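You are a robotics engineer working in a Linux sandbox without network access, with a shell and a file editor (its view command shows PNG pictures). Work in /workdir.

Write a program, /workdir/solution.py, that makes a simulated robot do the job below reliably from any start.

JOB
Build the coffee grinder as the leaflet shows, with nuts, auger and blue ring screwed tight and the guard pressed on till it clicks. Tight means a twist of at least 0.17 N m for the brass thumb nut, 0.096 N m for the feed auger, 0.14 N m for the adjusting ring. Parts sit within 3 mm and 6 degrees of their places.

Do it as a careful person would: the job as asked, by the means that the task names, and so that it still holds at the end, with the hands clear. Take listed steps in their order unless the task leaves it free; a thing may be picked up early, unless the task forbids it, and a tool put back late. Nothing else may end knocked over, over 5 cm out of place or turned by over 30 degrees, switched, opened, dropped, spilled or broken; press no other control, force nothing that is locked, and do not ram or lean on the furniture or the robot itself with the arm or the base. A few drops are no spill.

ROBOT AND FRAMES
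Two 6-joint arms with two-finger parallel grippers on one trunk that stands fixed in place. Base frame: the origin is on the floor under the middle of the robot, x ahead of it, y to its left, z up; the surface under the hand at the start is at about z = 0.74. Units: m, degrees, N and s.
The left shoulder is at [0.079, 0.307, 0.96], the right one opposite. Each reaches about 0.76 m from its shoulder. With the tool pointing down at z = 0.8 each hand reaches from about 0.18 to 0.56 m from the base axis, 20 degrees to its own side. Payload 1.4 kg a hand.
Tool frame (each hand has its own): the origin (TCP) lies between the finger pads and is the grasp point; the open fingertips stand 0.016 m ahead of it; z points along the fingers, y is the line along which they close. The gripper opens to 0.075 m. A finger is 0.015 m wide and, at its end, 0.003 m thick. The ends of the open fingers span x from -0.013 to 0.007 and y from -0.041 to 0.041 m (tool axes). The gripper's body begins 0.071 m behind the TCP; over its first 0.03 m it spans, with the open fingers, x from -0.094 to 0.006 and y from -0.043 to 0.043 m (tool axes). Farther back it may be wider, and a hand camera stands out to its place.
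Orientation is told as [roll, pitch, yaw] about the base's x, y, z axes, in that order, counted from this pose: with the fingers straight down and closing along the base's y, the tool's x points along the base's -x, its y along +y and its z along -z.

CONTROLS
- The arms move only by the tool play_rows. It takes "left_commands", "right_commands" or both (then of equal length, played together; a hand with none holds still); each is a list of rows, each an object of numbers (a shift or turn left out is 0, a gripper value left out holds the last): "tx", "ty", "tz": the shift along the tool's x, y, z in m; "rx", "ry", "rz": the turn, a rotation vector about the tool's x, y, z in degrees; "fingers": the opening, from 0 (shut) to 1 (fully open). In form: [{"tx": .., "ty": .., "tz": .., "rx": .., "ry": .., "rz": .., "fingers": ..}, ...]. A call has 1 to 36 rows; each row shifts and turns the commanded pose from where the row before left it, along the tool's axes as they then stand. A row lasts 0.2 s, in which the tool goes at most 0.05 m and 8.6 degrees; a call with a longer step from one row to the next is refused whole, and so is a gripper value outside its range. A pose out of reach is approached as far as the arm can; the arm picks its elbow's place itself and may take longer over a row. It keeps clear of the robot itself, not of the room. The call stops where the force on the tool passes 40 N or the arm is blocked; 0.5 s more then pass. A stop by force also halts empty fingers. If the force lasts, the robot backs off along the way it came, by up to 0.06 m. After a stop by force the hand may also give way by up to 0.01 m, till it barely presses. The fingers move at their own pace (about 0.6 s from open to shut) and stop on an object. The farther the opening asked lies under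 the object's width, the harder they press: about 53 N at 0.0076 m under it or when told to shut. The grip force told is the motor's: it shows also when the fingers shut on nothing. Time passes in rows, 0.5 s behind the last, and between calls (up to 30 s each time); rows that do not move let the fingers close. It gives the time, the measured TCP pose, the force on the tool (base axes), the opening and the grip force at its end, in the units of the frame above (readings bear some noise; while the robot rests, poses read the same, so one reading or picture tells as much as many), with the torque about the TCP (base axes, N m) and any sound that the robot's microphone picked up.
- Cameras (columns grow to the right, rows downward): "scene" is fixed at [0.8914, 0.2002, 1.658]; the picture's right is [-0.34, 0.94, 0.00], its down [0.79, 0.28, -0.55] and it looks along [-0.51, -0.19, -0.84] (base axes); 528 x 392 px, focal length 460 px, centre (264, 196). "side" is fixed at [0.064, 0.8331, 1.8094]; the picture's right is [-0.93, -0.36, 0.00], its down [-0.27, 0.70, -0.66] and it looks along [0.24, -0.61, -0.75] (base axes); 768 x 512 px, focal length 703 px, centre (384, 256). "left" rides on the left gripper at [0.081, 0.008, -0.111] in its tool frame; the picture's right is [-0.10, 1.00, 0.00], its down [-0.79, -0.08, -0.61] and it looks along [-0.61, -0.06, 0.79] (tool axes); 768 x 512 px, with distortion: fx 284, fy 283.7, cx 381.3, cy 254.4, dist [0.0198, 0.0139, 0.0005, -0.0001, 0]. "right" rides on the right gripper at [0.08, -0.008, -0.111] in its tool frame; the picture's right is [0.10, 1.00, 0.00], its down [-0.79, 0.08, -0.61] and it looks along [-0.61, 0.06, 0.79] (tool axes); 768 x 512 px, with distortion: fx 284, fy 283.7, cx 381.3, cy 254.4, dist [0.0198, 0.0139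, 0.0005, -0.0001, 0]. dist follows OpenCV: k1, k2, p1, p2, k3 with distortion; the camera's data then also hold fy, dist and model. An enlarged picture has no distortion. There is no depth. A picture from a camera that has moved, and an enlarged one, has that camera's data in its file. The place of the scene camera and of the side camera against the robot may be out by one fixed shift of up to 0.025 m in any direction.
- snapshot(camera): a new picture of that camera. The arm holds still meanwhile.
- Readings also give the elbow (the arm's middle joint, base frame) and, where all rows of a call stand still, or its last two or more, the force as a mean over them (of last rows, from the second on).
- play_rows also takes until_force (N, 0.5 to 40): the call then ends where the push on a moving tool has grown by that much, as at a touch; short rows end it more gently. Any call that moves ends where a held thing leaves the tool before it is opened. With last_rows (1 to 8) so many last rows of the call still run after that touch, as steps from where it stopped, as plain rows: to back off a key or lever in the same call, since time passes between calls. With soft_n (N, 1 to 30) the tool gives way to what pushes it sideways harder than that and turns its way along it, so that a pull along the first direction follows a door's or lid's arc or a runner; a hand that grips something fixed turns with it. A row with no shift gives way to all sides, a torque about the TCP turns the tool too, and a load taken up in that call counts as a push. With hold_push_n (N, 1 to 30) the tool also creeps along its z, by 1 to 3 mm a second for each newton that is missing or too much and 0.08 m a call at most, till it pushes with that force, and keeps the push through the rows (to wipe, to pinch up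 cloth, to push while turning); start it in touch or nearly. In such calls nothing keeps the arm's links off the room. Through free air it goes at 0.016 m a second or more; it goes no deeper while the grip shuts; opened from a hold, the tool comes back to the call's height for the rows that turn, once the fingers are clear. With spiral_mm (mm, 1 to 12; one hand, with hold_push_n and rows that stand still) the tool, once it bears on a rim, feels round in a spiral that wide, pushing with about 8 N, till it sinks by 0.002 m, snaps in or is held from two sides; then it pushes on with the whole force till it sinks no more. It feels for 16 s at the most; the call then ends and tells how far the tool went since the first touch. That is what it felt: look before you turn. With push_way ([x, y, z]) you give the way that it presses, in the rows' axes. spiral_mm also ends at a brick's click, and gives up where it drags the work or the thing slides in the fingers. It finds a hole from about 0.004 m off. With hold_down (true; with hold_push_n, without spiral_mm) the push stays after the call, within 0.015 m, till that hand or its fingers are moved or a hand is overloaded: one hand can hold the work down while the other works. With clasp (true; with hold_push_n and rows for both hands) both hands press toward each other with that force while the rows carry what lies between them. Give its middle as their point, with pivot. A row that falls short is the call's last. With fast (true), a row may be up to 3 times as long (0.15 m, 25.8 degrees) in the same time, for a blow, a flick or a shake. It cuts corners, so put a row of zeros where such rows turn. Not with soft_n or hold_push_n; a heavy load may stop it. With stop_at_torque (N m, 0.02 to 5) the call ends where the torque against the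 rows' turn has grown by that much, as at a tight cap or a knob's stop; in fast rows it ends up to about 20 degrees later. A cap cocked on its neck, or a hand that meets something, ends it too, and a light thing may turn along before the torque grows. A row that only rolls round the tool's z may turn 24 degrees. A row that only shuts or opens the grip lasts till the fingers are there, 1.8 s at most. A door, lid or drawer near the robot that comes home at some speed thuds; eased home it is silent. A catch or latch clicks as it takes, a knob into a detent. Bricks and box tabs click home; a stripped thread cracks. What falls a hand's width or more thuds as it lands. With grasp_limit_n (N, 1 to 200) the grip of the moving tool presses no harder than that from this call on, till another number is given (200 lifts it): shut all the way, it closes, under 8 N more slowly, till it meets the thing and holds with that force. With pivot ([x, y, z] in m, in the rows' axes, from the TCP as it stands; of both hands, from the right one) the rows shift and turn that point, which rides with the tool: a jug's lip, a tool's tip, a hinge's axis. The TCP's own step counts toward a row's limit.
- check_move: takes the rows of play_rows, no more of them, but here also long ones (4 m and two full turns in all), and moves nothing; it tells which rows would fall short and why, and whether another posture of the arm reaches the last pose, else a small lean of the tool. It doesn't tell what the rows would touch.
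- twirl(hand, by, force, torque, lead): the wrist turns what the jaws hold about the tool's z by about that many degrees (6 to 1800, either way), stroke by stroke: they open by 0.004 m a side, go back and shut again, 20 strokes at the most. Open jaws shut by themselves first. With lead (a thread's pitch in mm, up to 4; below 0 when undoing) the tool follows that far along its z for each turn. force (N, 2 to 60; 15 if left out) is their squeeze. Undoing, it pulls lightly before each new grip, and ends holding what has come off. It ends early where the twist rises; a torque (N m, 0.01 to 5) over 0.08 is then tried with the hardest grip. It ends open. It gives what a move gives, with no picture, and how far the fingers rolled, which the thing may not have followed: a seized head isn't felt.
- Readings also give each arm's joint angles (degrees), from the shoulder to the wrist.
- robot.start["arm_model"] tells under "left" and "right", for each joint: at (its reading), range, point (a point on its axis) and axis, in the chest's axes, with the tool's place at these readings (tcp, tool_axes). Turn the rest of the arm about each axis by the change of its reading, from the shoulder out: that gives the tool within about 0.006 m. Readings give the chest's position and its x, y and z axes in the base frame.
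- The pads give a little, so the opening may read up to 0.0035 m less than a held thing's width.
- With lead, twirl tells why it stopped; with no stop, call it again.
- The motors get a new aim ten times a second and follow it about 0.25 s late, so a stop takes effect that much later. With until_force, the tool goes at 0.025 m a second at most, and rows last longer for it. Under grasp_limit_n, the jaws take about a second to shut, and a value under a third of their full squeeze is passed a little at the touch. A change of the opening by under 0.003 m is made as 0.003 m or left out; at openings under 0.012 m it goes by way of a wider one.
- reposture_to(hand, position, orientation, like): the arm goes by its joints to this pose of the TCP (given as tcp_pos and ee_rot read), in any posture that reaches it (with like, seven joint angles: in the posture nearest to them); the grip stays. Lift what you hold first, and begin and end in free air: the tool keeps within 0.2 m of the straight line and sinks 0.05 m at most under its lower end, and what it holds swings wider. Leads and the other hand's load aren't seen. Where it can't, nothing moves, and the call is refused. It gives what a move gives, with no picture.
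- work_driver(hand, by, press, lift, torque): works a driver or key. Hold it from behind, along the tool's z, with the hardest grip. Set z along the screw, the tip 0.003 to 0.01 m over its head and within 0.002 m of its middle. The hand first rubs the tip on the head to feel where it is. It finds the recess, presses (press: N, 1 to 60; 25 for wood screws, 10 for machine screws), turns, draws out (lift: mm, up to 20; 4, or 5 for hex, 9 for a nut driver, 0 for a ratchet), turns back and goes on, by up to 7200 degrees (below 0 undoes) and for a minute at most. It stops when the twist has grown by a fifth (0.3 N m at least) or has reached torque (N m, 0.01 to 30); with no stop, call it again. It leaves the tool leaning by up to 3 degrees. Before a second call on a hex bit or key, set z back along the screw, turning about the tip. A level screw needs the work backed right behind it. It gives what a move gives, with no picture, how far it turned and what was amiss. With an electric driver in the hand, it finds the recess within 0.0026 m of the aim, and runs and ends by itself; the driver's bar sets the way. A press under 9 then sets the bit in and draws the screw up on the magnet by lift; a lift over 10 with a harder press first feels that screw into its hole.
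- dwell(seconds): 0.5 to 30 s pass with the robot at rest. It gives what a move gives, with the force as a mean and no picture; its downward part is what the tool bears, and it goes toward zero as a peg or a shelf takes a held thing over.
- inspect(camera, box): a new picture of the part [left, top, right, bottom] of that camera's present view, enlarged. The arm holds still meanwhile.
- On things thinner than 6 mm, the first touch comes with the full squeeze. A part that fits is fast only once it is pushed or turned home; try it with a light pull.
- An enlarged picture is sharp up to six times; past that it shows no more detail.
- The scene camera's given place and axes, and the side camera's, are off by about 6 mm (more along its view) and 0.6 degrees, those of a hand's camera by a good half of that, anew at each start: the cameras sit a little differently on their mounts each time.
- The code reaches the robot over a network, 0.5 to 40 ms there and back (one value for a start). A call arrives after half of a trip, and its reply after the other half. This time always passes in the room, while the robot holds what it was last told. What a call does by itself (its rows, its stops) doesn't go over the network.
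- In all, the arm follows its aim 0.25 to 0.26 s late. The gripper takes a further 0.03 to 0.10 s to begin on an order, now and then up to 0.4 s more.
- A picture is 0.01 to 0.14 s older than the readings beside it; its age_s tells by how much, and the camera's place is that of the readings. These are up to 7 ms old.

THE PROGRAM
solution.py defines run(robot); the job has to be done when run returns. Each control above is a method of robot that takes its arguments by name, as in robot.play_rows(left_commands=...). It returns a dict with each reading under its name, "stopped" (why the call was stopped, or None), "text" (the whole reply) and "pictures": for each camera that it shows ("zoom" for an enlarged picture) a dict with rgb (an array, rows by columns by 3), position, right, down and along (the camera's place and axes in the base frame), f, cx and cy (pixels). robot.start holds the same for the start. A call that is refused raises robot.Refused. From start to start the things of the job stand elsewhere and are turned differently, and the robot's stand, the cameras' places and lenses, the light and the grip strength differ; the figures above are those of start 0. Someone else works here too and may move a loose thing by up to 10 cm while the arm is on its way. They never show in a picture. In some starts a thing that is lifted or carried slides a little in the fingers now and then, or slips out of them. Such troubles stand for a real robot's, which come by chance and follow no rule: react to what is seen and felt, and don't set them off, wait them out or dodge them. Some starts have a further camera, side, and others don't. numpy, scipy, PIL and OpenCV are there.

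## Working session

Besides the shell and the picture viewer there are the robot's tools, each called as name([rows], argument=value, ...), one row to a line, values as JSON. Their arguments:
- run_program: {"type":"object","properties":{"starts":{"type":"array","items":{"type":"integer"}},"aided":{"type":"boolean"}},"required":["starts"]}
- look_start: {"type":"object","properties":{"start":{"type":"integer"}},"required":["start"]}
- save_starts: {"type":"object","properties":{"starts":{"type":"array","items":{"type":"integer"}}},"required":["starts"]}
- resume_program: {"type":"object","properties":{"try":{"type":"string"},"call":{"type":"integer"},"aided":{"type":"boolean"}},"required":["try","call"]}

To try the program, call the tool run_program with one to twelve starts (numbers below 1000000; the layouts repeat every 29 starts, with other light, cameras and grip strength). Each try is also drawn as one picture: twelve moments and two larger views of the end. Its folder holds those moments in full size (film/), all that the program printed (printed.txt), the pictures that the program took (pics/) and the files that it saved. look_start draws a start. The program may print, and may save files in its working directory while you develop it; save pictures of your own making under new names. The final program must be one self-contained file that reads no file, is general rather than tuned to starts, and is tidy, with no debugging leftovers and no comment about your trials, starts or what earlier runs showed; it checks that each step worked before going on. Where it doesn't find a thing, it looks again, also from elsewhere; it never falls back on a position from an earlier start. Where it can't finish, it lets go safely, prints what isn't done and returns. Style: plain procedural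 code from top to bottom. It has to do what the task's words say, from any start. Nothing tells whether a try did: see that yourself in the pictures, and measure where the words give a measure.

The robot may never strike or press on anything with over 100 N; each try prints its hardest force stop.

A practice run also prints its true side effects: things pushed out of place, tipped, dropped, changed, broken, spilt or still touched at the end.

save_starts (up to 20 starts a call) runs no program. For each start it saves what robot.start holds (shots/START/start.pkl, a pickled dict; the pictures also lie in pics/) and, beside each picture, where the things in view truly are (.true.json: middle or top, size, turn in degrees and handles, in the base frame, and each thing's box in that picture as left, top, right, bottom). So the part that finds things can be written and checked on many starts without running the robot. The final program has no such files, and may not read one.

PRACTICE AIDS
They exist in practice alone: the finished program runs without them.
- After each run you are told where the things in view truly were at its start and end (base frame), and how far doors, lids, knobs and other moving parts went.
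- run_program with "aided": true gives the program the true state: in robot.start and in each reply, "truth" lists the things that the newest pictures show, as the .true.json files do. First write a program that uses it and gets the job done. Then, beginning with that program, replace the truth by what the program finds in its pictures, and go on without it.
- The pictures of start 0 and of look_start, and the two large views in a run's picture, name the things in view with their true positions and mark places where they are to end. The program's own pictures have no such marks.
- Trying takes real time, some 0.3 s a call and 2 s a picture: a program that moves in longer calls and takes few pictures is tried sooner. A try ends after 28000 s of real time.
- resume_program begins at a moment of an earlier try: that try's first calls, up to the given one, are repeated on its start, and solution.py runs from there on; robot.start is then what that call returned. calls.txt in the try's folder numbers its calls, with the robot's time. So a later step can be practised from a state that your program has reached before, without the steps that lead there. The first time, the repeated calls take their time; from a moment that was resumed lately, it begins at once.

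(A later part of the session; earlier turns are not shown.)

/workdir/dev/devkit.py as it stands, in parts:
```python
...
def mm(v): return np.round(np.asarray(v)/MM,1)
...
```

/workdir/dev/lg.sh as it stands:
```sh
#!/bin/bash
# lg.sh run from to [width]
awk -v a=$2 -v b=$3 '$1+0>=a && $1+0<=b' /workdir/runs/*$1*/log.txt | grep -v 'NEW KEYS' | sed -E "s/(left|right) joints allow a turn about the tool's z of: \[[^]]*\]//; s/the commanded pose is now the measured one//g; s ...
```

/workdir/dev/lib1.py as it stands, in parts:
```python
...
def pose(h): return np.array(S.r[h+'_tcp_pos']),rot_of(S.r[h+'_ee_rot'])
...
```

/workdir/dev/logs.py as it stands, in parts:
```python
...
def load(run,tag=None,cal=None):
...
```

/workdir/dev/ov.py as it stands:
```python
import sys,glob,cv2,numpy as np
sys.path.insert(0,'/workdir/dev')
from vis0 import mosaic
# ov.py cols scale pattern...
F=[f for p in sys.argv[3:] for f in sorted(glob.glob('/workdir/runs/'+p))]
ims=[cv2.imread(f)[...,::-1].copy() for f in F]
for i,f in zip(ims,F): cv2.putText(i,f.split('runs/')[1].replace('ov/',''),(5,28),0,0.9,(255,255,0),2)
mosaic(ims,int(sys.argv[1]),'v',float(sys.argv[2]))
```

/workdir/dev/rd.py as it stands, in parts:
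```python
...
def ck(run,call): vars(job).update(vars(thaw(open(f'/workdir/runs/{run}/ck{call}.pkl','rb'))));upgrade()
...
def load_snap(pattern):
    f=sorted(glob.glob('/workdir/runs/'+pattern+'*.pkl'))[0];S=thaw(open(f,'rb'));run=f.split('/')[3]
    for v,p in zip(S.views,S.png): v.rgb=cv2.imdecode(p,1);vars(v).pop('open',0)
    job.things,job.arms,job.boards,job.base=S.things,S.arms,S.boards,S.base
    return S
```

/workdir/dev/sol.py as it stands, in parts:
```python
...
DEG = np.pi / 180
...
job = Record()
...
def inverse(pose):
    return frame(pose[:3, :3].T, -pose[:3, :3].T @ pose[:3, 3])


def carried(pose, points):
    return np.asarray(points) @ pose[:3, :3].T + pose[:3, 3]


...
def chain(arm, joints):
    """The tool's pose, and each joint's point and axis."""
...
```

View /workdir/pics/v.png

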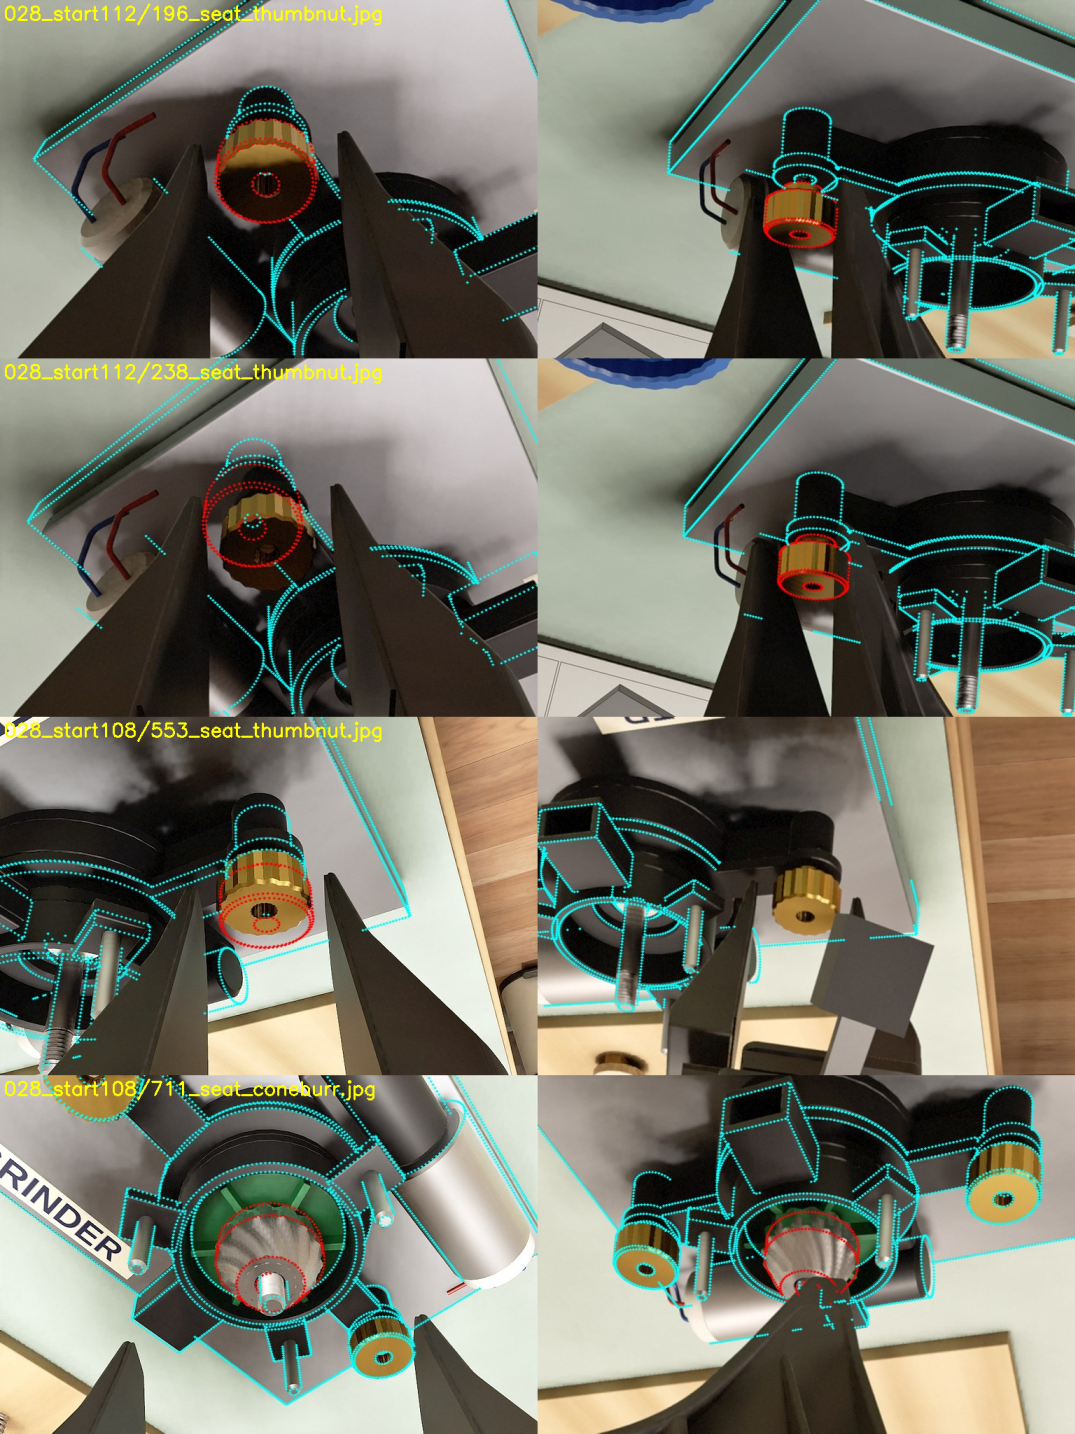

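```bash
cd /workdir; dev/lg.sh 028_start90 1093 1300 150 | grep -v settle | head -50; rm -f pics/v.png; ls runs/028_start90/ov | sort -n | grep jpg | tail -3;  python3 dev/ov.py 1 0.7 '028_start90/ov/1090_*.jpg' '028_start90/ov/1112_*.jpg' $(ls runs/028_start90/ov | sort -n | grep jpg | tail -1 | sed 's#^#028_start90/ov/#')
```

```text
1093 seated hopper gasket h -0.0 sc 0.24 [0.48 0.46] [0.2 0.4 0.8] tilt 1.0 spin -120.3 | TRUE [-0.3 3.6] z 82-98 tilt 5 yaw -53
1093 CHECKPOINT hopper gasket cpu 233
1097 study finger guard 0.31 moved [ 2.7 0.9 -0.1] at [ 611.3 -284.1 759.8] tilt 0
1097 take finger guard r c2.4 [l24 r0 y0]->[l25 r0 y0] stop 0 w16 g[ 7. 0 23.] to [413 21 855]
1108 shut F [ 0.9 0.7 -0.8] T [ 0.01 0.03 -0.01] open 14.6 grip 17
1112 held 0.71 views [0.42 0.47] grasp change [-1.4 0.2 2.1] [ 0.06 -0.25 -0.05] base [ 0.1 -1. -1.3] tilt 0.1 spin -0.6
1115 sink 12.1 went [-1.1 -1.3 -9.6] F [0.1 0 1.3] T [0 0.01 0.01] open 14.6 grip 16
1115 entered True [-0.1 -0.3 1.5] entry 6.0
1118 let go at z 91.1 F [2.2 2.3 0.7] T [0.04 0.04 0.05] open 14.6 grip 16
1122 seated finger guard h -1.4 sc 0.57 [0.37 0.41] [ 0.1 0.7 -0.5] tilt 1.4 spin -120.2 
1122 press finger guard l lean 15
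1128 seated finger guard h -1.8 sc 0.63 [0.43 0.38] [-0.1 0.6 -0.9] tilt 1.1 spin -120.3 
1132 push [0 0 -5.] F [-2. 1.4 2.8] T [-0.01 -0.03 -0.01] open 45.5 grip 0 off [0 0.8 0.3] [ 0.13 0.07 -0.02] z 114.9
1133 push [0 0 -9.5] F [ 0.1 -0.3 6.7] T [0.06 0 0 ] open 45.5 grip 0 off [-0.1 0.9 0.6] [ 0.13 0.08 -0.02] z 114.5
1134 push [ 0 0 -14.] F [ 0.1 0.6 10.3] T [ 0.03 -0.04 -0.01] open 45.5 grip 0 off [-0.8 1.5 0.2] [ 0.23 0.2 -0.02] z 113.7
1135 push [ 0 0 -18.5] F [ 0.9 -1.1 13.7] T [ 0.03 -0.04 -0.02] open 45.5 grip 0 off [-1.2 1.7 0.6] [ 0.28 0.27 -0.02] z 113.3
1136 push [ 0 0 -23.] F [-0.1 -0.1 16.4] T [ 0 -0.02 0.03] open 45.5 grip 0 off [-1.5 2.4 0.4] [0.3 0.15 0 ] z 112.7
1137 !! None heard: snap
1137 push [ 0 0 -27.5] F [-0.2 0.3 21.6] T [ 0.01 -0.03 -0.02] open 45.5 grip 0 off [-1.9 2.8 -0.2] [0.54 0.32 0.01] z 111.5
1142 seated finger guard h -3.2 sc 0.58 [0.41 0.38] [-0.7 -0.3 -2.3] tilt 0.5 spin -120.3 
1142 CHECKPOINT finger guard cpu 248
1144 cpu 248 rss 276
1122_seat_gerguard.jpg
1128_seat_gerguard.jpg
1142_seat_gerguard.jpg
```

View /workdir/pics/v.png

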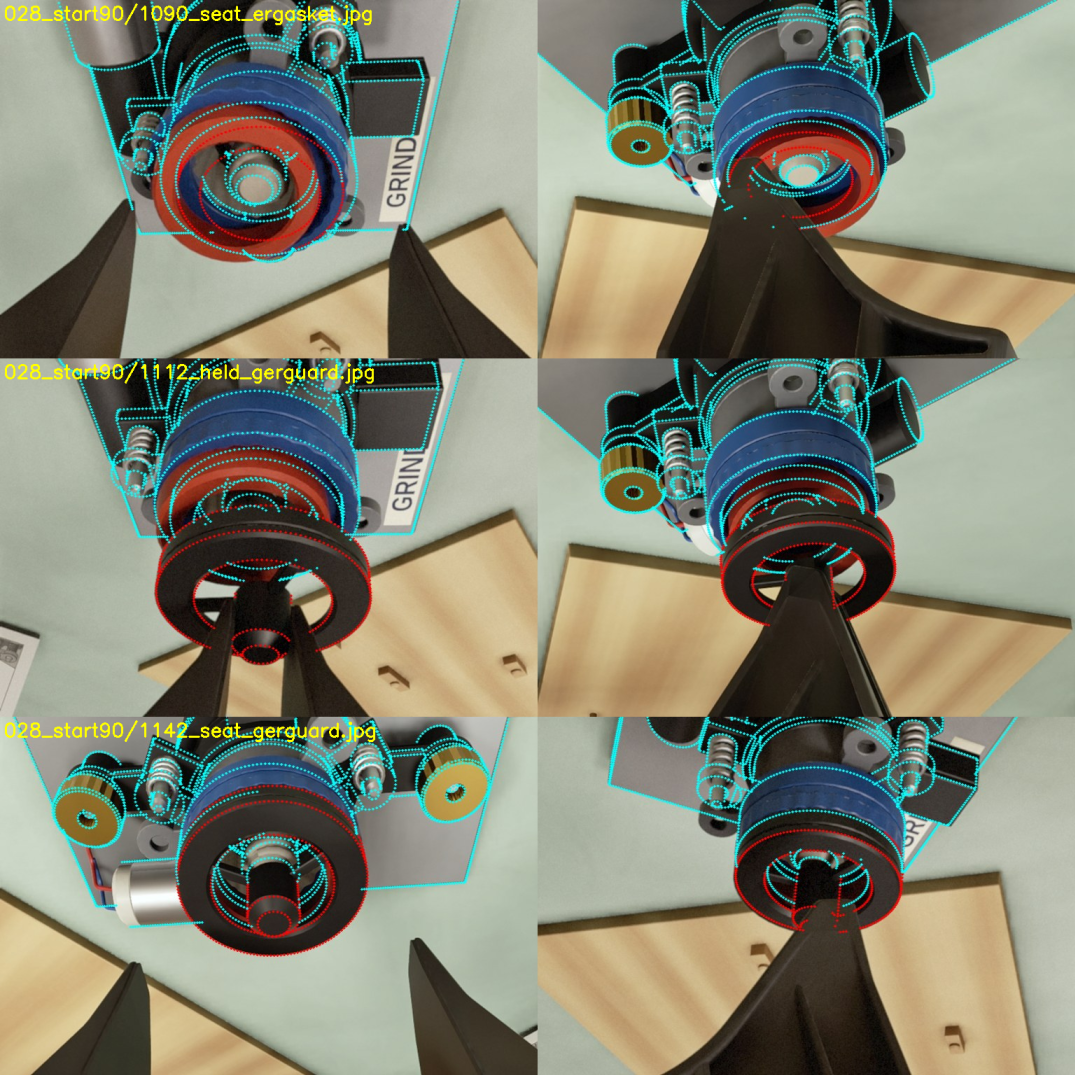

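```bash
cd /workdir; grep -v settle runs/028_start95/log.txt | tail -16 | cut -c1-420; echo; grep -v settle runs/028_start100/log.txt | tail -14 | cut -c1-420; cat src/20_arm.py
```

```text
509 t787 r1630 CHECKPOINT cone burr cpu 102
513 t793 r1640 study feed auger 0.69 moved [-5.8 -1.   1.3] at [292.1 237.9 750.6] tilt 90
513 t793 r1640 take feed auger r c17.7 [l-29 r-14 y94]->[l45 r0 y0] stop 0 w18 g[11.  0. 19.] to [404 -57 761]
516 t798 r1648 NEW KEYS {'right hand out of reach, approached as far as the arm can': "row 13 (row 13: the arm would meet the robot's body; short by 0.01 m and 2.0 degrees)"}
516 t798 r1648   !! None right hand out of reach, approached as far as the arm can: row 13 (row 13: the arm would meet the robot's body; short by 0.01 m and 2.0 degrees) right joints allow a turn about the tool's z of: [20.0, -30.0]
518 t803 r1649 FAILED the right arm stopped: out of reach @ send<follow<travel<descend_to<take<stage<fetch<fit_part
523 t812 r1660 study feed auger 0.71 moved [ 0.  -0.1 -0.4] at [292.1 237.8 750.2] tilt 90
523 t812 r1661 take feed auger r c17.7 [l-29 r-13 y94]->[l45 r0 y0] stop 0 w18 g[11. -0. 19.] to [404 -57 761]
526 t817 r1670   !! None right hand out of reach, approached as far as the arm can: row 19 (row 19: the arm would meet the robot's body; short by 0.008 m and 1.0 degrees) right joints allow a turn about the tool's z of: [20.0, -20.0]
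528 t823 r1671 FAILED the right arm stopped: out of reach @ send<follow<travel<descend_to<take<stage<fetch<fit_part
533 t832 r1685 study feed auger 0.59 moved [-0. -0.  0.] at [292.1 237.7 750.3] tilt 90
533 t832 r1686 take feed auger r c17.6 [l-29 r-13 y95]->[l45 r0 y0] stop 0 w18 g[11. -0. 19.] to [404 -57 761]
536 t837 r1694   !! None right hand out of reach, approached as far as the arm can: row 19 (row 19: the arm would meet the robot's body; short by 0.005 m and 1.0 degrees) right joints allow a turn about the tool's z of: [10.0, -20.0]
538 t843 r1695 FAILED the right arm stopped: out of reach @ send<follow<travel<descend_to<take<stage<fetch<fit_part
538 t843 r1695 GAVE UP [3, 3]
538 t843 r1695 cpu 111 rss 268

434 t678 r1224 take brass thumb nut r c15.5 [l-35 r-1 y109]->[l45 r0 y-1] stop 0 w24 g[ 8.  0. 16.] to [407 221 757]
436 t680 r1227 NEW KEYS {'right hand out of reach, approached as far as the arm can': "row 6 (row 6: the arm would meet the robot's body; short by 0.008 m and 9.0 degrees)"}
436 t680 r1227   !! None right hand out of reach, approached as far as the arm can: row 6 (row 6: the arm would meet the robot's body; short by 0.008 m and 9.0 degrees) right joints allow a turn about the tool's z of: [200.0, -50.0]
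438 t683 r1228 FAILED the right arm stopped: out of reach @ send<follow<travel<descend_to<take<stage<fetch<fit_part
442 t689 r1237 study brass thumb nut 0.62 moved [ 0.2 -0.6  0.5] at [ 276.5 -117.1  752.2] tilt 90
442 t689 r1238 take brass thumb nut r c15.4 [l-35 r0 y110]->[l45 r0 y-1] stop 0 w24 g[ 8. -0. 18.] to [406 220 758]
444 t691 r1241   !! None right hand out of reach, approached as far as the arm can: row 6 (row 6: the arm would meet the robot's body; short by 0.008 m and 9.0 degrees) right joints allow a turn about the tool's z of: [200.0, -20.0]
446 t694 r1243 FAILED the right arm stopped: out of reach @ send<follow<travel<descend_to<take<stage<fetch<fit_part
450 t700 r1252 study brass thumb nut 0.52 moved [ 0.8  0.2 -0.2] at [ 277.3 -116.8  752. ] tilt 90
450 t700 r1252 take brass thumb nut r c15.6 [l-35 r-1 y109]->[l45 r0 y-1] stop 0 w24 g[ 8. -0. 18.] to [406 220 758]
452 t702 r1256   !! None right hand out of reach, approached as far as the arm can: row 7 (row 7: the arm would meet the robot's body; short by 0.011 m and 13.0 degrees) right joints allow a turn about the tool's z of: [190.0, -20.0]
454 t706 r1257 FAILED the right arm stopped: out of reach @ send<follow<travel<descend_to<take<stage<fetch<fit_part
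454 t706 r1257 GAVE UP [3, 4]
454 t706 r1257 cpu 117 rss 259

# ---------------------------------------------------------------- the arms' kinematics

def make_arm(name, start):
    model = start["arm_model"][name]
    chest = np.array([0.0, 0.0, round(start["chest position"][2], 2)])
    axes = Rotation.from_matrix(np.array(model["tool_axes"]).T).as_matrix()
    arm = Record(name=name, side=1 if name == "left" else -1, at=np.radians(model["at"])[JOINTS],
                 range=np.radians(model["range"])[JOINTS], points=np.array(model["point"])[JOINTS] + chest,
                 axes=unit(np.array(model["axis"])[JOINTS]), tool=frame(axes, model["tcp"] + chest),
                 stand=np.eye(4), offset=np.zeros(6), play=np.zeros(6), lag=LAG.copy(), push=np.zeros(3),
                 held=None, width=0.0)
    arm.told_mount = inverse(arm.tool) @ told_camera(start["pictures"][name])
    arm.mount = arm.told_mount.copy()
    arm.joints, arm.aim = arm.at.copy(), arm.at.copy()
    tool, arm.square, _ = chain(arm, SQUARE)
    arm.wrist = carried(inverse(tool), [*arm.square[5, :2], arm.square[4, 2]])
    return arm


def told_camera(picture):
    axes = np.stack([picture["right"], picture["down"], picture["along"]], 1)
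    return frame(Rotation.from_matrix(axes).as_matrix(), picture["position"])


def chain(arm, joints):
    """The tool's pose, and each joint's point and axis."""
    rotation, shift = arm.stand[:3, :3], arm.stand[:3, 3]
    points, axes = np.empty((6, 3)), np.empty((6, 3))
    for k in range(6):
        points[k], axes[k] = rotation @ arm.points[k] + shift, rotation @ arm.axes[k]
        rotation = rotation @ turn(arm.axes[k] * (joints[k] - arm.at[k]))
        shift = points[k] - rotation @ arm.points[k]
    return frame(rotation, shift) @ arm.tool, points, axes


def jacobian(point, points, axes):
    return np.vstack([cross(axes, point - points).T, axes.T])


def pose_error(goal, pose):
    rotation = cv2.Rodrigues(goal[:3, :3] @ pose[:3, :3].T)[0][:, 0]
    return np.concatenate([goal[:3, 3] - pose[:3, 3], rotation])


def postures(arm, goals):
    """The true joint angles for tool poses, and how far they keep within range and off the trunk (below 0: they don't)."""
    goals, (foot, shoulder, elbow, cuff, wrist, _) = inverse(arm.stand) @ goals, arm.square
    x, z = goals[..., :3, 0], goals[..., :3, 2]
    centre = goals[..., :3, :3] @ arm.wrist + goals[..., :3, 3] - foot
    out = unit(centre * [1, 1, 0])
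    across = cross(UP, out)
    roll = np.arcsin(np.clip(dot(z, across), -1, 1))
    pitch = np.arctan2(-dot(z, out), -z[..., 2])
    back = -out * np.cos(pitch)[..., None] + UP * np.sin(pitch)[..., None]
    spin = np.arctan2(dot(cross(back, x), z), dot(back, x))
    ahead = dot(centre, out) + (cuff - wrist)[2] * np.sin(pitch) - (shoulder - foot)[0]
    above = centre[..., 2] + (cuff - wrist)[2] * np.cos(pitch) - (shoulder - foot)[2]
    upper, fore = norm(elbow - shoulder), norm(cuff - elbow)
    bend = np.arccos(np.clip((ahead ** 2 + above ** 2 - upper ** 2 - fore ** 2) / (2 * upper * fore), -1, 0.985))
    second = np.arctan2(ahead, above) - np.arctan2(fore * np.sin(bend), upper + fore * np.cos(bend))
    third = bend + np.arctan2((cuff - elbow)[2], (cuff - elbow)[0])
    joints = np.stack([-arm.side * np.arctan2(out[..., 1], out[..., 0]), second, third,
                       wrap(pitch + np.pi - second - third), np.pi / 2 + arm.side * roll, -arm.side * spin], -1)
    room = np.minimum(joints - np.maximum(arm.offset, 0) - arm.range[:, 0],
                      arm.range[:, 1] - joints + np.minimum(arm.offset, 0)).min(-1)
    tcp = goals[..., :3, 3]
    camera = tcp + 81 * MM * x - 111 * MM * z
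    slack = np.min([upper + fore - 4 * MM - np.hypot(ahead, above), flat_length(camera - foot) - 0.09,
                    np.maximum(camera[..., 0] - 0.185, camera[..., 2] - 0.87), np.maximum(tcp[..., 0] - 0.22, tcp[..., 2] - 0.87)], 0)
    return joints, np.min([room, slack / 0.15, 60 * DEG - np.abs(roll)], 0) - 3 * DEG


def track_joints(arm, told, angles, turn_noise):
    """Merges the read pose and the read joint angles, and follows the play in the gears."""
    pose, points, axes = chain(arm, angles)
    weight = 1 / np.array([0.1 * MM] * 3 + [turn_noise] * 3 + [0.05 * DEG] * 6)
    slope = np.vstack([jacobian(pose[:3, 3], points, axes), np.eye(6)]) * weight[:, None]
    error = np.concatenate([pose_error(arm.stand @ told, pose), np.zeros(6)]) * weight
    joints = angles + np.linalg.lstsq(slope, error, rcond=None)[0]
    arm.play = np.clip(arm.play + joints - arm.joints, -PLAY, PLAY)
    arm.joints = joints


def sag(arm, joints):
    """How far the links bend under their weight."""
    pose, points, axes = chain(arm, joints)
    centres = np.array([points[3]] * 3 + [carried(pose, [-0.035, 0, -0.12])] * 3)
    return -FLEX * cross(axes, centres - points)[:, 2]


def true_joints(arm):
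    return arm.joints - arm.play + arm.offset + sag(arm, arm.joints)


def motor_joints(arm, joints):
    return joints - arm.offset - sag(arm, joints - arm.offset)


def hand_pose(arm):
    return chain(arm, true_joints(arm))[0]


def bearing(arm, point):
    return heading(point - arm.square[0])


def span(arm, point):
    return norm((point - arm.square[0])[:2])
```

```bash
cd /workdir; cat dev/rd.py; cat > /tmp/t.py <<'E'
import sys,pickle;sys.path.insert(0,'/workdir/dev')
from rd import *
for run,c,calls in (('028_start95',509,(516,526,536)),('028_start100',None,(436,444,452))):
    import glob
    cks=sorted(int(f.split('ck')[-1][:-4]) for f in glob.glob(f'/workdir/runs/{run}/ck*.pkl'))
    J=ck(run,cks[-1]);arm=job.arms[0]
    M=pickle.load(open(f'/workdir/runs/{run}/moves.pkl','rb'))
    for call in calls:
        m=[m for m in M if m[0]>call and m[1]=='right'][0]
        j=m[2][1];pose,pts,ax=chain(arm,j);pose=inverse(arm.stand)@pose;pts=carried(inverse(arm.stand),pts)
        print(run,call,j/DEG,'tcp',mm(pose[:3,3]),'cam',mm(carried(pose,[.081,0,-.111])),'rack',mm(carried(pose,[[-.09,-.04,-.08],[-.09,.04,-.08]])).ravel(),'pts',mm(pts[2:]).ravel())
print(mm(arm.square))
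E
python3 /tmp/t.py; grep -n -A22 'def gripper' src/32_solid.py
```

```text
"""Access to a run's checkpoints and snaps with the present code."""
import sys; sys.path.insert(0,'/workdir/dev')
exec(open('/workdir/dev/sol.py').read()+open('/workdir/dev/devkit.py').read().split('RECENT=[]')[0])
from vis0 import mosaic
import vis0
truth=lambda s: vis0.truth(s%29)
def ck(run,call): vars(job).update(vars(thaw(open(f'/workdir/runs/{run}/ck{call}.pkl','rb'))));upgrade()
def picture(run,call):
    return cv2.imread(glob.glob(f'/workdir/runs/{run}/pics/%03d_*.png'%(call+1))[0])[...,::-1].copy()
def load_snap(pattern):
    f=sorted(glob.glob('/workdir/runs/'+pattern+'*.pkl'))[0];S=thaw(open(f,'rb'));run=f.split('/')[3]
    for v,p in zip(S.views,S.png): v.rgb=cv2.imdecode(p,1);vars(v).pop('open',0)
    job.things,job.arms,job.boards,job.base=S.things,S.arms,S.boards,S.base
    return S
028_start95 516 [ 77.6728  67.2241  42.3223  54.9049 116.3933 -87.219 ] tcp [291.7 229.5 840.2] cam [305.7 185.4 969.6] rack [187.2 287.1 883.5 167.5 213.1 860.4] pts [ 116.2  -42.6 1062.2  169.8  202.4 1036.8  182.1  259.   976.1  191.2  226.8  935.1]
028_start95 526 [ 78.089   68.5926  41.0958  54.8053 117.2191 -87.1998] tcp [290.  232.5 835.3] cam [302.4 188.9 965. ] rack [184.8 289.9 876.9 165.6 215.7 853.9] pts [ 114.8  -39.9 1056.3  166.6  205.5 1030.3  178.5  262.1  969.6  188.2  229.8  928.8]
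45:def gripper(pose, opening):
46-    return Record(pose=pose, shape="gripper", opening=float(opening))
47-
48-
49:def gripper_gap(x, y, z, opening):
50-    back, side = TIP - z, np.abs(y) - opening / 2
51-    thick = 2 * MM + 0.17 * back + 0.28 * np.maximum(back - 28 * MM, 0)
52-    finger = np.max([-back, back - 75 * MM, -side, side - thick, x - 6.5 * MM, -0.73 * (x + 6 * MM + 0.93 * back)], 0)
53-    body = np.max([z + 55 * MM, x - 7 * MM, -94 * MM - x, np.abs(y) - 48 * MM], 0)
54-    camera = np.sqrt((x - 87 * MM) ** 2 + y * y + (z + 120 * MM) ** 2) - 32 * MM
55-    return np.minimum(np.minimum(finger, body), camera)
56-
57-
58:def gripper_corners(opening):
59-    side = opening / MM / 2
60-    half = [(6.5, side + 2, 15.5), (-6, side + 2, 15.5), (-32, side + 7, -12), (-71, side + 27, -55),
61-            (7, side + 27, -55), (-94, 48, -55), (-94, 48, -100), (100, 22, -95), (118, 15, -115), (72, 22, -90)]
62-    return np.concatenate([half, np.array(half) * [1, -1, 1]]) * MM
63-
64-
65-def placed(solids, pose):
66-    return [altered(solid, pose=pose @ solid.pose) for solid in solids]
67-
68-
69-def clearance(solids, points):
70-    """About how far the points lie outside the solids."""
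71-    rows = np.ones((4, np.size(points) // 3), np.float32)
72-    rows[:3] = np.reshape(points, (-1, 3)).T
73-    gap = np.full(rows.shape[1], np.inf, np.float32)
74-    for solid in solids:
75-        x, y, z = np.float32(inverse(solid.pose)[:3]) @ rows
76-        if solid.shape == "gripper":
77-            gap = np.minimum(gap, gripper_gap(x, y, z, solid.opening))
78-            continue
79-        if solid.shape == "coil":
80-            wound = z - wrap(z - np.arctan2(y, x) * (solid.pitch / 2 / np.pi), solid.pitch)Traceback (most recent call last):
  File "/tmp/t.py", line 9, in <module>
    m=[m for m in M if m[0]>call and m[1]=='right'][0]
      ~~~~~~~~~~~~~~~~~~~~~~~~~~~~~~~~~~~~~~~~~~~~~^^^
IndexError: list index out of range
```

```bash
cd /workdir; grep -h 'study \|FAILED\|SEARCH' runs/028_start*/log.txt | awk '{ if ($0 ~ /FAILED/) print; }' | sed -E 's/^[0-9]+ t[0-9]+ r[0-9]+ //; s/stopped in row.*@/@/' | cut -c1-120 | sort | uniq -c | sort -rn; for s in runs/028_start*; do echo $s $(grep -c SEARCH $s/log.txt) $(grep -E 'study [a-z ]+ (-0|0\.[0-3])' $s/log.txt | awk '{print $1":"$5$6$7$8}' | head -5); done; dev/lg.sh 028_start100 40 135 200 | grep -v settle | grep -v '^42 ' | head
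```

```text
      6 FAILED the right arm stopped: out of reach @ send<follow<travel<descend_to<take<stage<fetch<fit_part
      3 FAILED the left arm stopped: @ send<follow<rise<take<fetch<fit_part
      2 FAILED the hopper gasket isn't on its place @ confirm<put_on<fit_part
      2 FAILED the finger guard doesn't go onto its place @ enter<put_on<fit_part
      2 FAILED the brass thumb nut doesn't go onto its place @ enter<put_on<fit_part
      2 FAILED no hand can bring the finger guard to its place @ fetch<fit_part
      2 FAILED no hand can bring the brass thumb nut to its place @ fetch<fit_part
      1 FAILED the right arm stopped: @ send<follow<travel<park<travel<descend_to<put_on<fit_part
      1 FAILED the right arm stopped: @ send<follow<travel<descend_to<put_on<fit_part
      1 FAILED the right arm stopped: @ send<follow<rise<take<stage<fetch<fit_part
      1 FAILED the left arm stopped: @ send<follow<travel<park<travel<descend_to<put_on<fit_part
      1 FAILED the hopper gasket isn't found @ locate<fetch<fit_part
      1 FAILED the fingers missed the short spring @ take<stage<fetch<fit_part
      1 FAILED the finger guard isn't on its place @ confirm<press<fit_part
      1 FAILED the base isn't where it was @ two_views<sight_seated<screw<fit_part
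      1 FAILED the base isn't where it was @ two_views<sight_seated<confirm<screw<fit_part
      1 FAILED no hand can bring the short spring to its place @ fetch<fit_part
runs/028_start100 2 50:drivegear0.02moved 221:brassthumbnut0.22
runs/028_start101 0
runs/028_start106 0 73:shortspring0.31moved 834:shortspring0.34moved
runs/028_start108 8 1002:burrcarrier0.22moved 1255:hoppergasket-0.03moved 1336:hoppergasket0.12moved
runs/028_start109 0 1405:fingerguard0.30moved
runs/028_start112 1
runs/028_start88 10 577:brassthumbnut-0.05 665:brassthumbnut0.17 711:brassthumbnut-0.06 757:brassthumbnut0.21 764:brassthumbnut0.22
runs/028_start90 1 569:feedauger0.21moved 930:burrcarrier0.39moved 1097:fingerguard0.31moved
runs/028_start91 2 773:shortspring-0.07moved 839:shortspring0.38moved 1124:fingerguard-0.20moved
runs/028_start95 0
runs/028_start97 1 827:shortspring0.04moved 925:shortspring0.35moved
runs/028_start99 6 1216:fingerguard0.24moved 1262:fingerguard-0.02moved 1308:fingerguard0.15moved 1354:fingerguard0.03moved 1400:fingerguard0.05moved
46 right [-0.66 -0.23 -0.61 3.47 -0.02 -0.09] [ 0.02 -0.73 0 ] lag [0.25 0.9 0.64 0.32 0.44 0.48 0.21 0.85 0.29 0.49 0.47 0.46]
46 left [ 0.81 -0.31 -0.28 1.22 -0.28 -0.87] [ 0.05 -1.15 0 ] lag [0.33 0.84 0.65 0.41 0.44 0.57 0.23 1. 0.4 0.47 0.45 0.45]
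46 grinder base [456 110 778] t0 r0.00; grinding chamber [542 420 771] t0 r0.62; finger guard [ 500 -198 759] t0 r0.67; burr carrier [516 -55 758] t0 r0.59; adjusting ring [414 -27 755] t0 r0.76; hopp
46 CHECKPOINT survey cpu 39
46 base [456.7 110.5] goal None
46 CHECKPOINT base
50 study drive gear 0.02 moved [0.5 0.6 1.5] at [346.4 290.5 759.3] tilt 23
92 SEARCH drive gear grinding chamber [542 419 772] t0 r0.64; finger guard [ 500 -198 759] t0 r0.62; burr carrier [515 -55 760] t0 r0.55; adjusting ring [414 -26 756] t0 r0.68; hopper gasket [ 405 -14
96 study drive gear 0.63 moved [ 3.4 -0.4 -1.3] at [377.2 246.1 749. ] tilt 0
96 take drive gear l c2.5 [l9 r0 y1]->[l9 r0 y1] stop 0 w20 g[ 3. 0 26.] to [455 110 782]
```

```bash
cd /workdir; rm -f pics/v.png; python3 dev/ov.py 2 0.45 '028_start108/ov/1002_*.jpg' '028_start109/ov/1405_*.jpg' '028_start90/ov/569_*.jpg' '028_start90/ov/930_*.jpg' '028_start90/ov/1097_*.jpg' '028_start91/ov/773_*.jpg' '028_start97/ov/827_*.jpg' '028_start106/ov/073_*.jpg' '028_start100/ov/050_*.jpg' '028_start97/ov/925_*.jpg'; grep -n -A22 'def rating' src/42_find.py; for x in "108 1002 1050" "90 569 615" "91 773 822" "97 827 876"; do set -- $x; dev/lg.sh 028_start$1 $2 $3 150 | grep 'study\|SEARCH'; done
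```

```text
228:def rating(kind, found, views):
229-    """How well a fit's edges and colour bear the kind out."""
230-    return found.score - min(0.025 * colour_gap(kind, colour_of(kind, found.pose, views)), 0.3)
231-
232-
233-def best_fit(kind, poses, views, grains, spread, cover=(), slack=0.35 * MM):
234-    """Fits from each of the poses, a coil also turned, and refines the best at the finest grain."""
235-    radius = extent(kind) + kind.height / 2
236-    starts = [pose @ frame(turn(UP * spin)) for pose in poses for spin in kind.spins]
237-    if len(starts) == 1:
238-        return fit(kind.solids, starts[0], views, radius, grains, spread, cover, slack)
239-    best = max((fit(kind.solids, pose, views, radius, grains[:-1], spread, cover, slack) for pose in starts),
240-               key=lambda guess: guess.score)
241-    return fit(kind.solids, best.pose, views, radius, grains[-2:], spread, cover, slack, best.shifts)
242-
243-
244-def refit(kind, pose, views, grains):
245-    return best_fit(kind, [pose], views, grains, LYING_ANYHOW if kind.tilts else LYING_FLAT)
246-
247-
248-def guesses(kind, views, spots, count):
249-    """Fits of the kind near the spots, the best first."""
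250-    reach, scans = min(0.7 * kind.radius, 20 * MM) + 6 * MM, []
1002 study burr carrier 0.22 moved [-0.8 1.4 -0.9] at [ 622.9 -147.1 758.8] tilt 0
1044 SEARCH burr carrier finger guard [ 617 -293 760] t0 r0.54; burr carrier [ 585 -204 760] t0 r0.55; adjusting ring [ 509 -163 754] t0 r0.64; hopper
1048 study burr carrier 0.68 moved [ 1.4 1. -2.1] at [ 586.6 -203.6 758.5] tilt 0
569 study feed auger 0.21 moved [ 1.6 1.4 -0.5] at [609.4 411.8 757.9] tilt 0
611 SEARCH feed auger finger guard [ 608 -285 759] t0 r0.54; burr carrier [ 601 -183 758] t0 r0.50; adjusting ring [ 489 -183 755] t0 r0.58; hopper ga
615 study feed auger 0.53 moved [ 0.8 1.3 -1.2] at [552.1 383.6 759.5] tilt 0
773 study short spring -0.07 moved [ 0.2 3. -0.8] at [550 515.7 744.7] tilt 90
815 SEARCH short spring finger guard [ 571 -302 760] t0 r0.64; burr carrier [ 579 -139 758] t0 r0.58; adjusting ring [ 482 -104 756] t0 r0.67; hopper 
819 study short spring 0.42 moved [3.6 1.4 1.6] at [ 345.2 -307.4 745.9] tilt 90
827 study short spring 0.04 moved [10.7 -8.1 1.9] at [ 414.4 -323. 747.3] tilt 0
869 SEARCH short spring finger guard [ 647 -298 759] t0 r0.59; burr carrier [ 628 -213 758] t0 r0.62; adjusting ring [ 541 -178 754] t0 r0.76; hopper 
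873 study short spring 0.62 moved [-0.5 0.4 2.1] at [ 397.9 -250.5 747.5] tilt 0
```

View /workdir/pics/v.png

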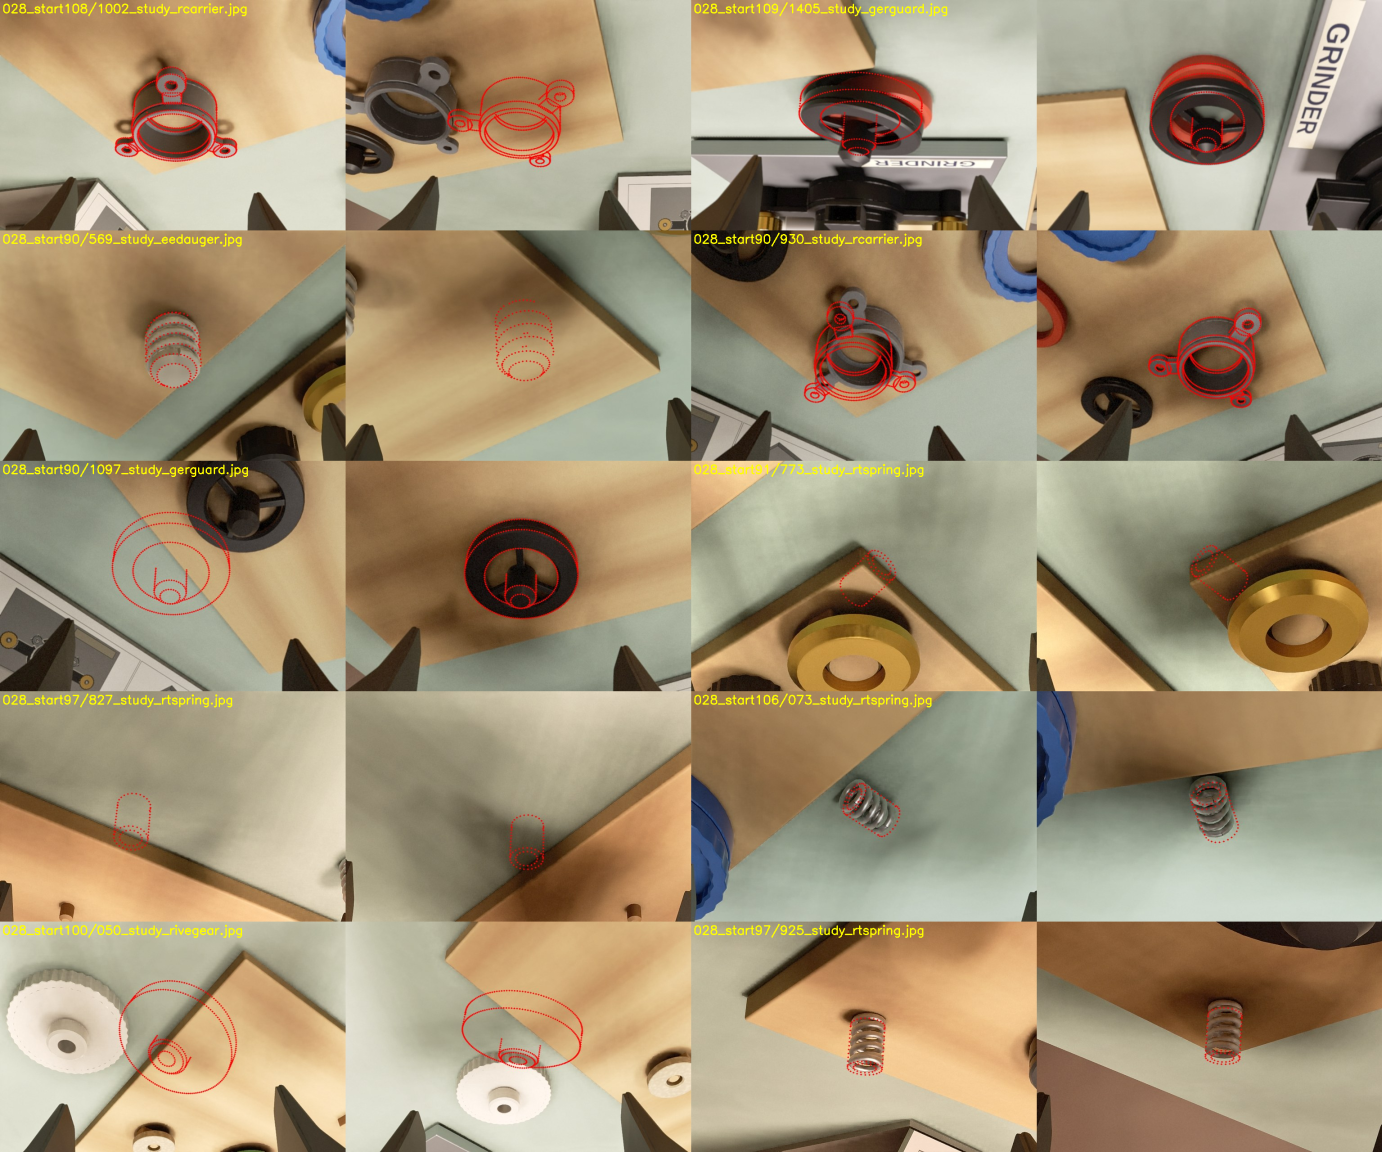

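```bash
cd /workdir; cat src/30_cam.py | sed -n 1,53p; cat > /tmp/t.py <<'E'
import sys,pickle,glob,numpy as np
np.set_printoptions(precision=1,suppress=True,linewidth=170)
M=pickle.load(open('/workdir/runs/028_start90/moves.pkl','rb'))
for m in M:
    if m[0] in (926,927,928,929,1094,1095,1096,1097): print(m[0],m[1],'went',np.degrees(m[4]-m[2][1]),'lag',np.degrees(m[3]-m[4]))
for f in sorted(glob.glob('/workdir/runs/028_start*/moves.pkl')):
    M=pickle.load(open(f,'rb'));L=[(m[0],round(float(np.degrees(np.abs(m[3]-m[4]).max())),1)) for m in M if np.degrees(np.abs(m[3]-m[4]).max())>2 and np.degrees(np.abs(m[4]-m[2][1]).max())>10]
    print(f.split('/')[3],len(L),L[:10])
E
python3 /tmp/t.py; sed -n 1093,1097p runs/028_start90/calls.txt; grep -h age runs/028_start90/pics/109[5-8]*.json | head -c 900
```

```text
# ---------------------------------------------------------------- pictures

def make_view(arm, picture):
    track_joints(arm, told_camera(picture) @ inverse(arm.told_mount), arm.joints, 0.015 * DEG)
    hand = hand_pose(arm)
    return Record(arm=arm, rgb=picture["rgb"], f=picture["f"], fy=picture.get("fy", picture["f"]),
                  cx=picture["cx"], cy=picture["cy"], dist=np.array(picture.get("dist", np.zeros(5)), float),
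                  joints=arm.joints - arm.play, hand=hand, pose=hand @ arm.mount, opening=arm.opening)


def camera_rays(view, pixels):
    lens = np.array([[view.f, 0, view.cx], [0, view.fy, view.cy], [0, 0, 1]])
    flat = cv2.undistortPoints(np.array(pixels, float).reshape(-1, 1, 2), lens, view.dist)[:, 0]
    return np.hstack([flat, np.ones((len(flat), 1))])


def pixels_of(view, points):
    x, y, depth = view.pose[:3, :3].T @ (np.reshape(points, (-1, 3)) - view.pose[:3, 3]).T
    depth = np.maximum(depth, 1e-3)
    x, y = x / depth, y / depth
    if view.dist.any():
        k1, k2, p1, p2 = view.dist[:4]
        r = np.minimum(x * x + y * y, 4.0)
        gain = 1 + r * (k1 + r * k2)
        x, y = x * gain + 2 * p1 * x * y + p2 * (r + 2 * x * x), y * gain + p1 * (r + 2 * y * y) + 2 * p2 * x * y
    return np.stack([view.cx + view.f * x, view.cy + view.fy * y], -1).reshape(*np.shape(points)[:-1], 2)


def look(arm):
    return make_view(arm, job.robot.snapshot(camera=arm.name)["pictures"][arm.name])


def look_at(arm, points, border=12):
    """An enlarged picture that holds the given points."""
    pixels = pixels_of(altered(arm.lens, pose=hand_pose(arm) @ arm.mount), points)
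    low, high = pixels.min(0) - border, pixels.max(0) + border
    half = np.array([1.5, 1.0]) * np.clip(np.max((high - low) / [3.0, 2.0]), 43, 255)
    middle = np.clip((low + high) / 2, half, [768, 512] - half)
    box = np.rint(np.concatenate([middle - half, middle + half])).astype(int).tolist()
    return make_view(arm, job.robot.inspect(camera=arm.name, box=box)["pictures"]["zoom"])


def hand_shadow(view, part):
    """The pixels of a picture, or of a part of it, that the view's own gripper covers."""
    finger = np.array([(6, 0, 16), (6, 2, 16), (-6, 0, 16), (-6, 2, 16), (6.5, 7, -12), (-32, 0, -12), (7, 0, -12),
                       (7, 29, -60), (-85, 3, -55), (-85, 29, -55), (7, 3, -60)]) * MM + [0, view.opening / 2, 0]
    body = np.array([(x, y, z) for x in (-94, 9) for y in (-52, 0, 52) for z in (-52, -85)]) * MM
    mask = np.zeros(part.rgb.shape[:2], np.uint8)
    for points in (finger[:7], finger[4:], finger[:7] * [1, -1, 1], finger[4:] * [1, -1, 1], body):
        cv2.fillConvexPoly(mask, cv2.convexHull(np.int32(pixels_of(part, carried(view.hand, points)))), 1)
    return mask

927 right went [-35.1  17.6 -30.2   8.2 -11.8 -38.3] lag [-0.1  1.   1.1 -0.3 -0.6 -0.4]
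929 right went [ 7.3  5.5 -9.   7.6 27.1 83.6] lag [ 0.2  0.7 -0.1  0.4  0.4  0.4]
1094 right went [ -48.8   23.3  -30.3    8.8  -31.6 -106.1] lag [-0.1  0.6  0.2 -1.6 -0.6 -0.3]
1096 right went [  6.6  -7.5  15.8 -15.5  26.2  83.3] lag [ 0.3 -1.3  0.8 -0.6  0.4  0.3]
028_start100 1 [(36, 3.5)]
028_start101 2 [(59, 17.8), (693, 2.7)]
028_start106 1 [(106, 16.6)]
028_start108 5 [(82, 16.3), (502, 2.1), (506, 2.2), (549, 2.4), (582, 2.8)]
028_start109 2 [(58, 16.8), (1275, 2.5)]
028_start112 4 [(58, 18.1), (218, 2.2), (222, 2.1), (228, 2.5)]
028_start88 1 [(83, 17.0)]
028_start90 3 [(58, 16.4), (289, 14.6), (648, 2.3)]
028_start91 8 [(60, 15.6), (368, 2.0), (391, 2.5), (396, 2.4), (400, 2.2), (405, 2.7), (770, 2.1), (873, 2.2)]
028_start95 0 []
028_start97 8 [(77, 12.8), (78, 14.6), (354, 3.4), (483, 2.5), (493, 2.6), (722, 2.9), (882, 2.5), (1056, 2.1)]
028_start99 5 [(61, 16.4), (955, 2.1), (1319, 2.1), (1351, 2.1), (1449, 2.0)]
1093 1670.4 s inspect
1094 1675.8 s play_rows
1095 1675.8 s inspect
1096 1678.5 s play_rows
1097 1678.5 s inspectgrep: runs/028_start90/pics/109[5-8]*.json: No such file or directory
```

```bash
cd /workdir; ls runs/028_start90/pics | sed -n '1,3p;$p'; ls runs/028_start90/pics | wc -l; ls runs/028_start90/pics | grep -E '^(109[4-9]|92[7-9]|93[01])'; cat > /tmp/t.py <<'E'
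import sys,pickle;sys.path.insert(0,'/workdir/dev')
from rd import *
for c in ('1097','930'):
    S=load_snap('028_start90/ov/%s_'%c);M=pickle.load(open('/workdir/runs/028_start90/moves.pkl','rb'))
    for v in S.views:
        m=[m for m in M if m[0]==v.call-1][0]
        print(v.call,(v.joints-m[4])/DEG, 'aim-view',(m[3]-v.joints)/DEG)
E
python3 /tmp/t.py
```

```text
000_left.json
000_left.png
000_right.json
994_zoom.png
472
928_zoom.json
928_zoom.png
930_zoom.json
930_zoom.png
1095 [ 0.101  -0.0818 -0.0551 -0.1631  0.07   -0.0005] aim-view [-0.1892  0.7255  0.244  -1.4159 -0.7079 -0.2663]
1097 [-0.0879  0.0354 -0.0292  0.02   -0.07   -0.08  ] aim-view [ 0.348  -1.2947  0.8546 -0.5906  0.4851  0.3362]
928 [ 0.14   -0.04    0.1923  0.0489  0.07   -0.0266] aim-view [-0.2502  1.0465  0.8916 -0.3078 -0.7026 -0.3767]
930 [-0.14    0.0087 -0.0643 -0.0286 -0.0456 -0.08  ] aim-view [ 0.3859  0.6594 -0.0182  0.4261  0.4263  0.479 ]
```

```bash
cd /workdir; cat runs/028_start90/pics/928_zoom.json | tr -d ' \n' | cut -c1-600; echo; python3 - <<'E'
import json,glob
for s in (90,91,99):
    A=[json.load(open(f)).get('age_s') for f in glob.glob(f'/workdir/runs/028_start{s}/pics/*_zoom.json')]
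    A=[a for a in A if a is not None];print(s,len(A),min(A,default=0),max(A,default=0))
E
rm -f pics/v.png; python3 dev/ov.py 1 0.6 '028_start90/ov/930_*.jpg' '028_start90/ov/1097_*.jpg'; grep -h 'SEARCH\|survey\|grinder base \[' runs/028_start90/log.txt | grep -o 'finger guard [^;]*;\|burr carrier [^;]*;'
```

```text
{"position":[0.2301,0.1039,0.9465],"right":[-0.1844,0.9827,0.0182],"down":[0.7136,0.1211,0.69],"along":[0.6758,0.1402,-0.7237],"f":1593.9,"cx":393.9,"cy":745.2,"age_s":0.024}

90 192 0.013 0.046
91 196 0.018 0.054
99 220 0.022 0.057
finger guard [ 598 -185  763] t0 r0.28;
burr carrier [702  39 751] t0 r0.21;
finger guard [ 608 -285  759] t0 r0.54;
burr carrier [ 601 -183  758] t0 r0.50;
```

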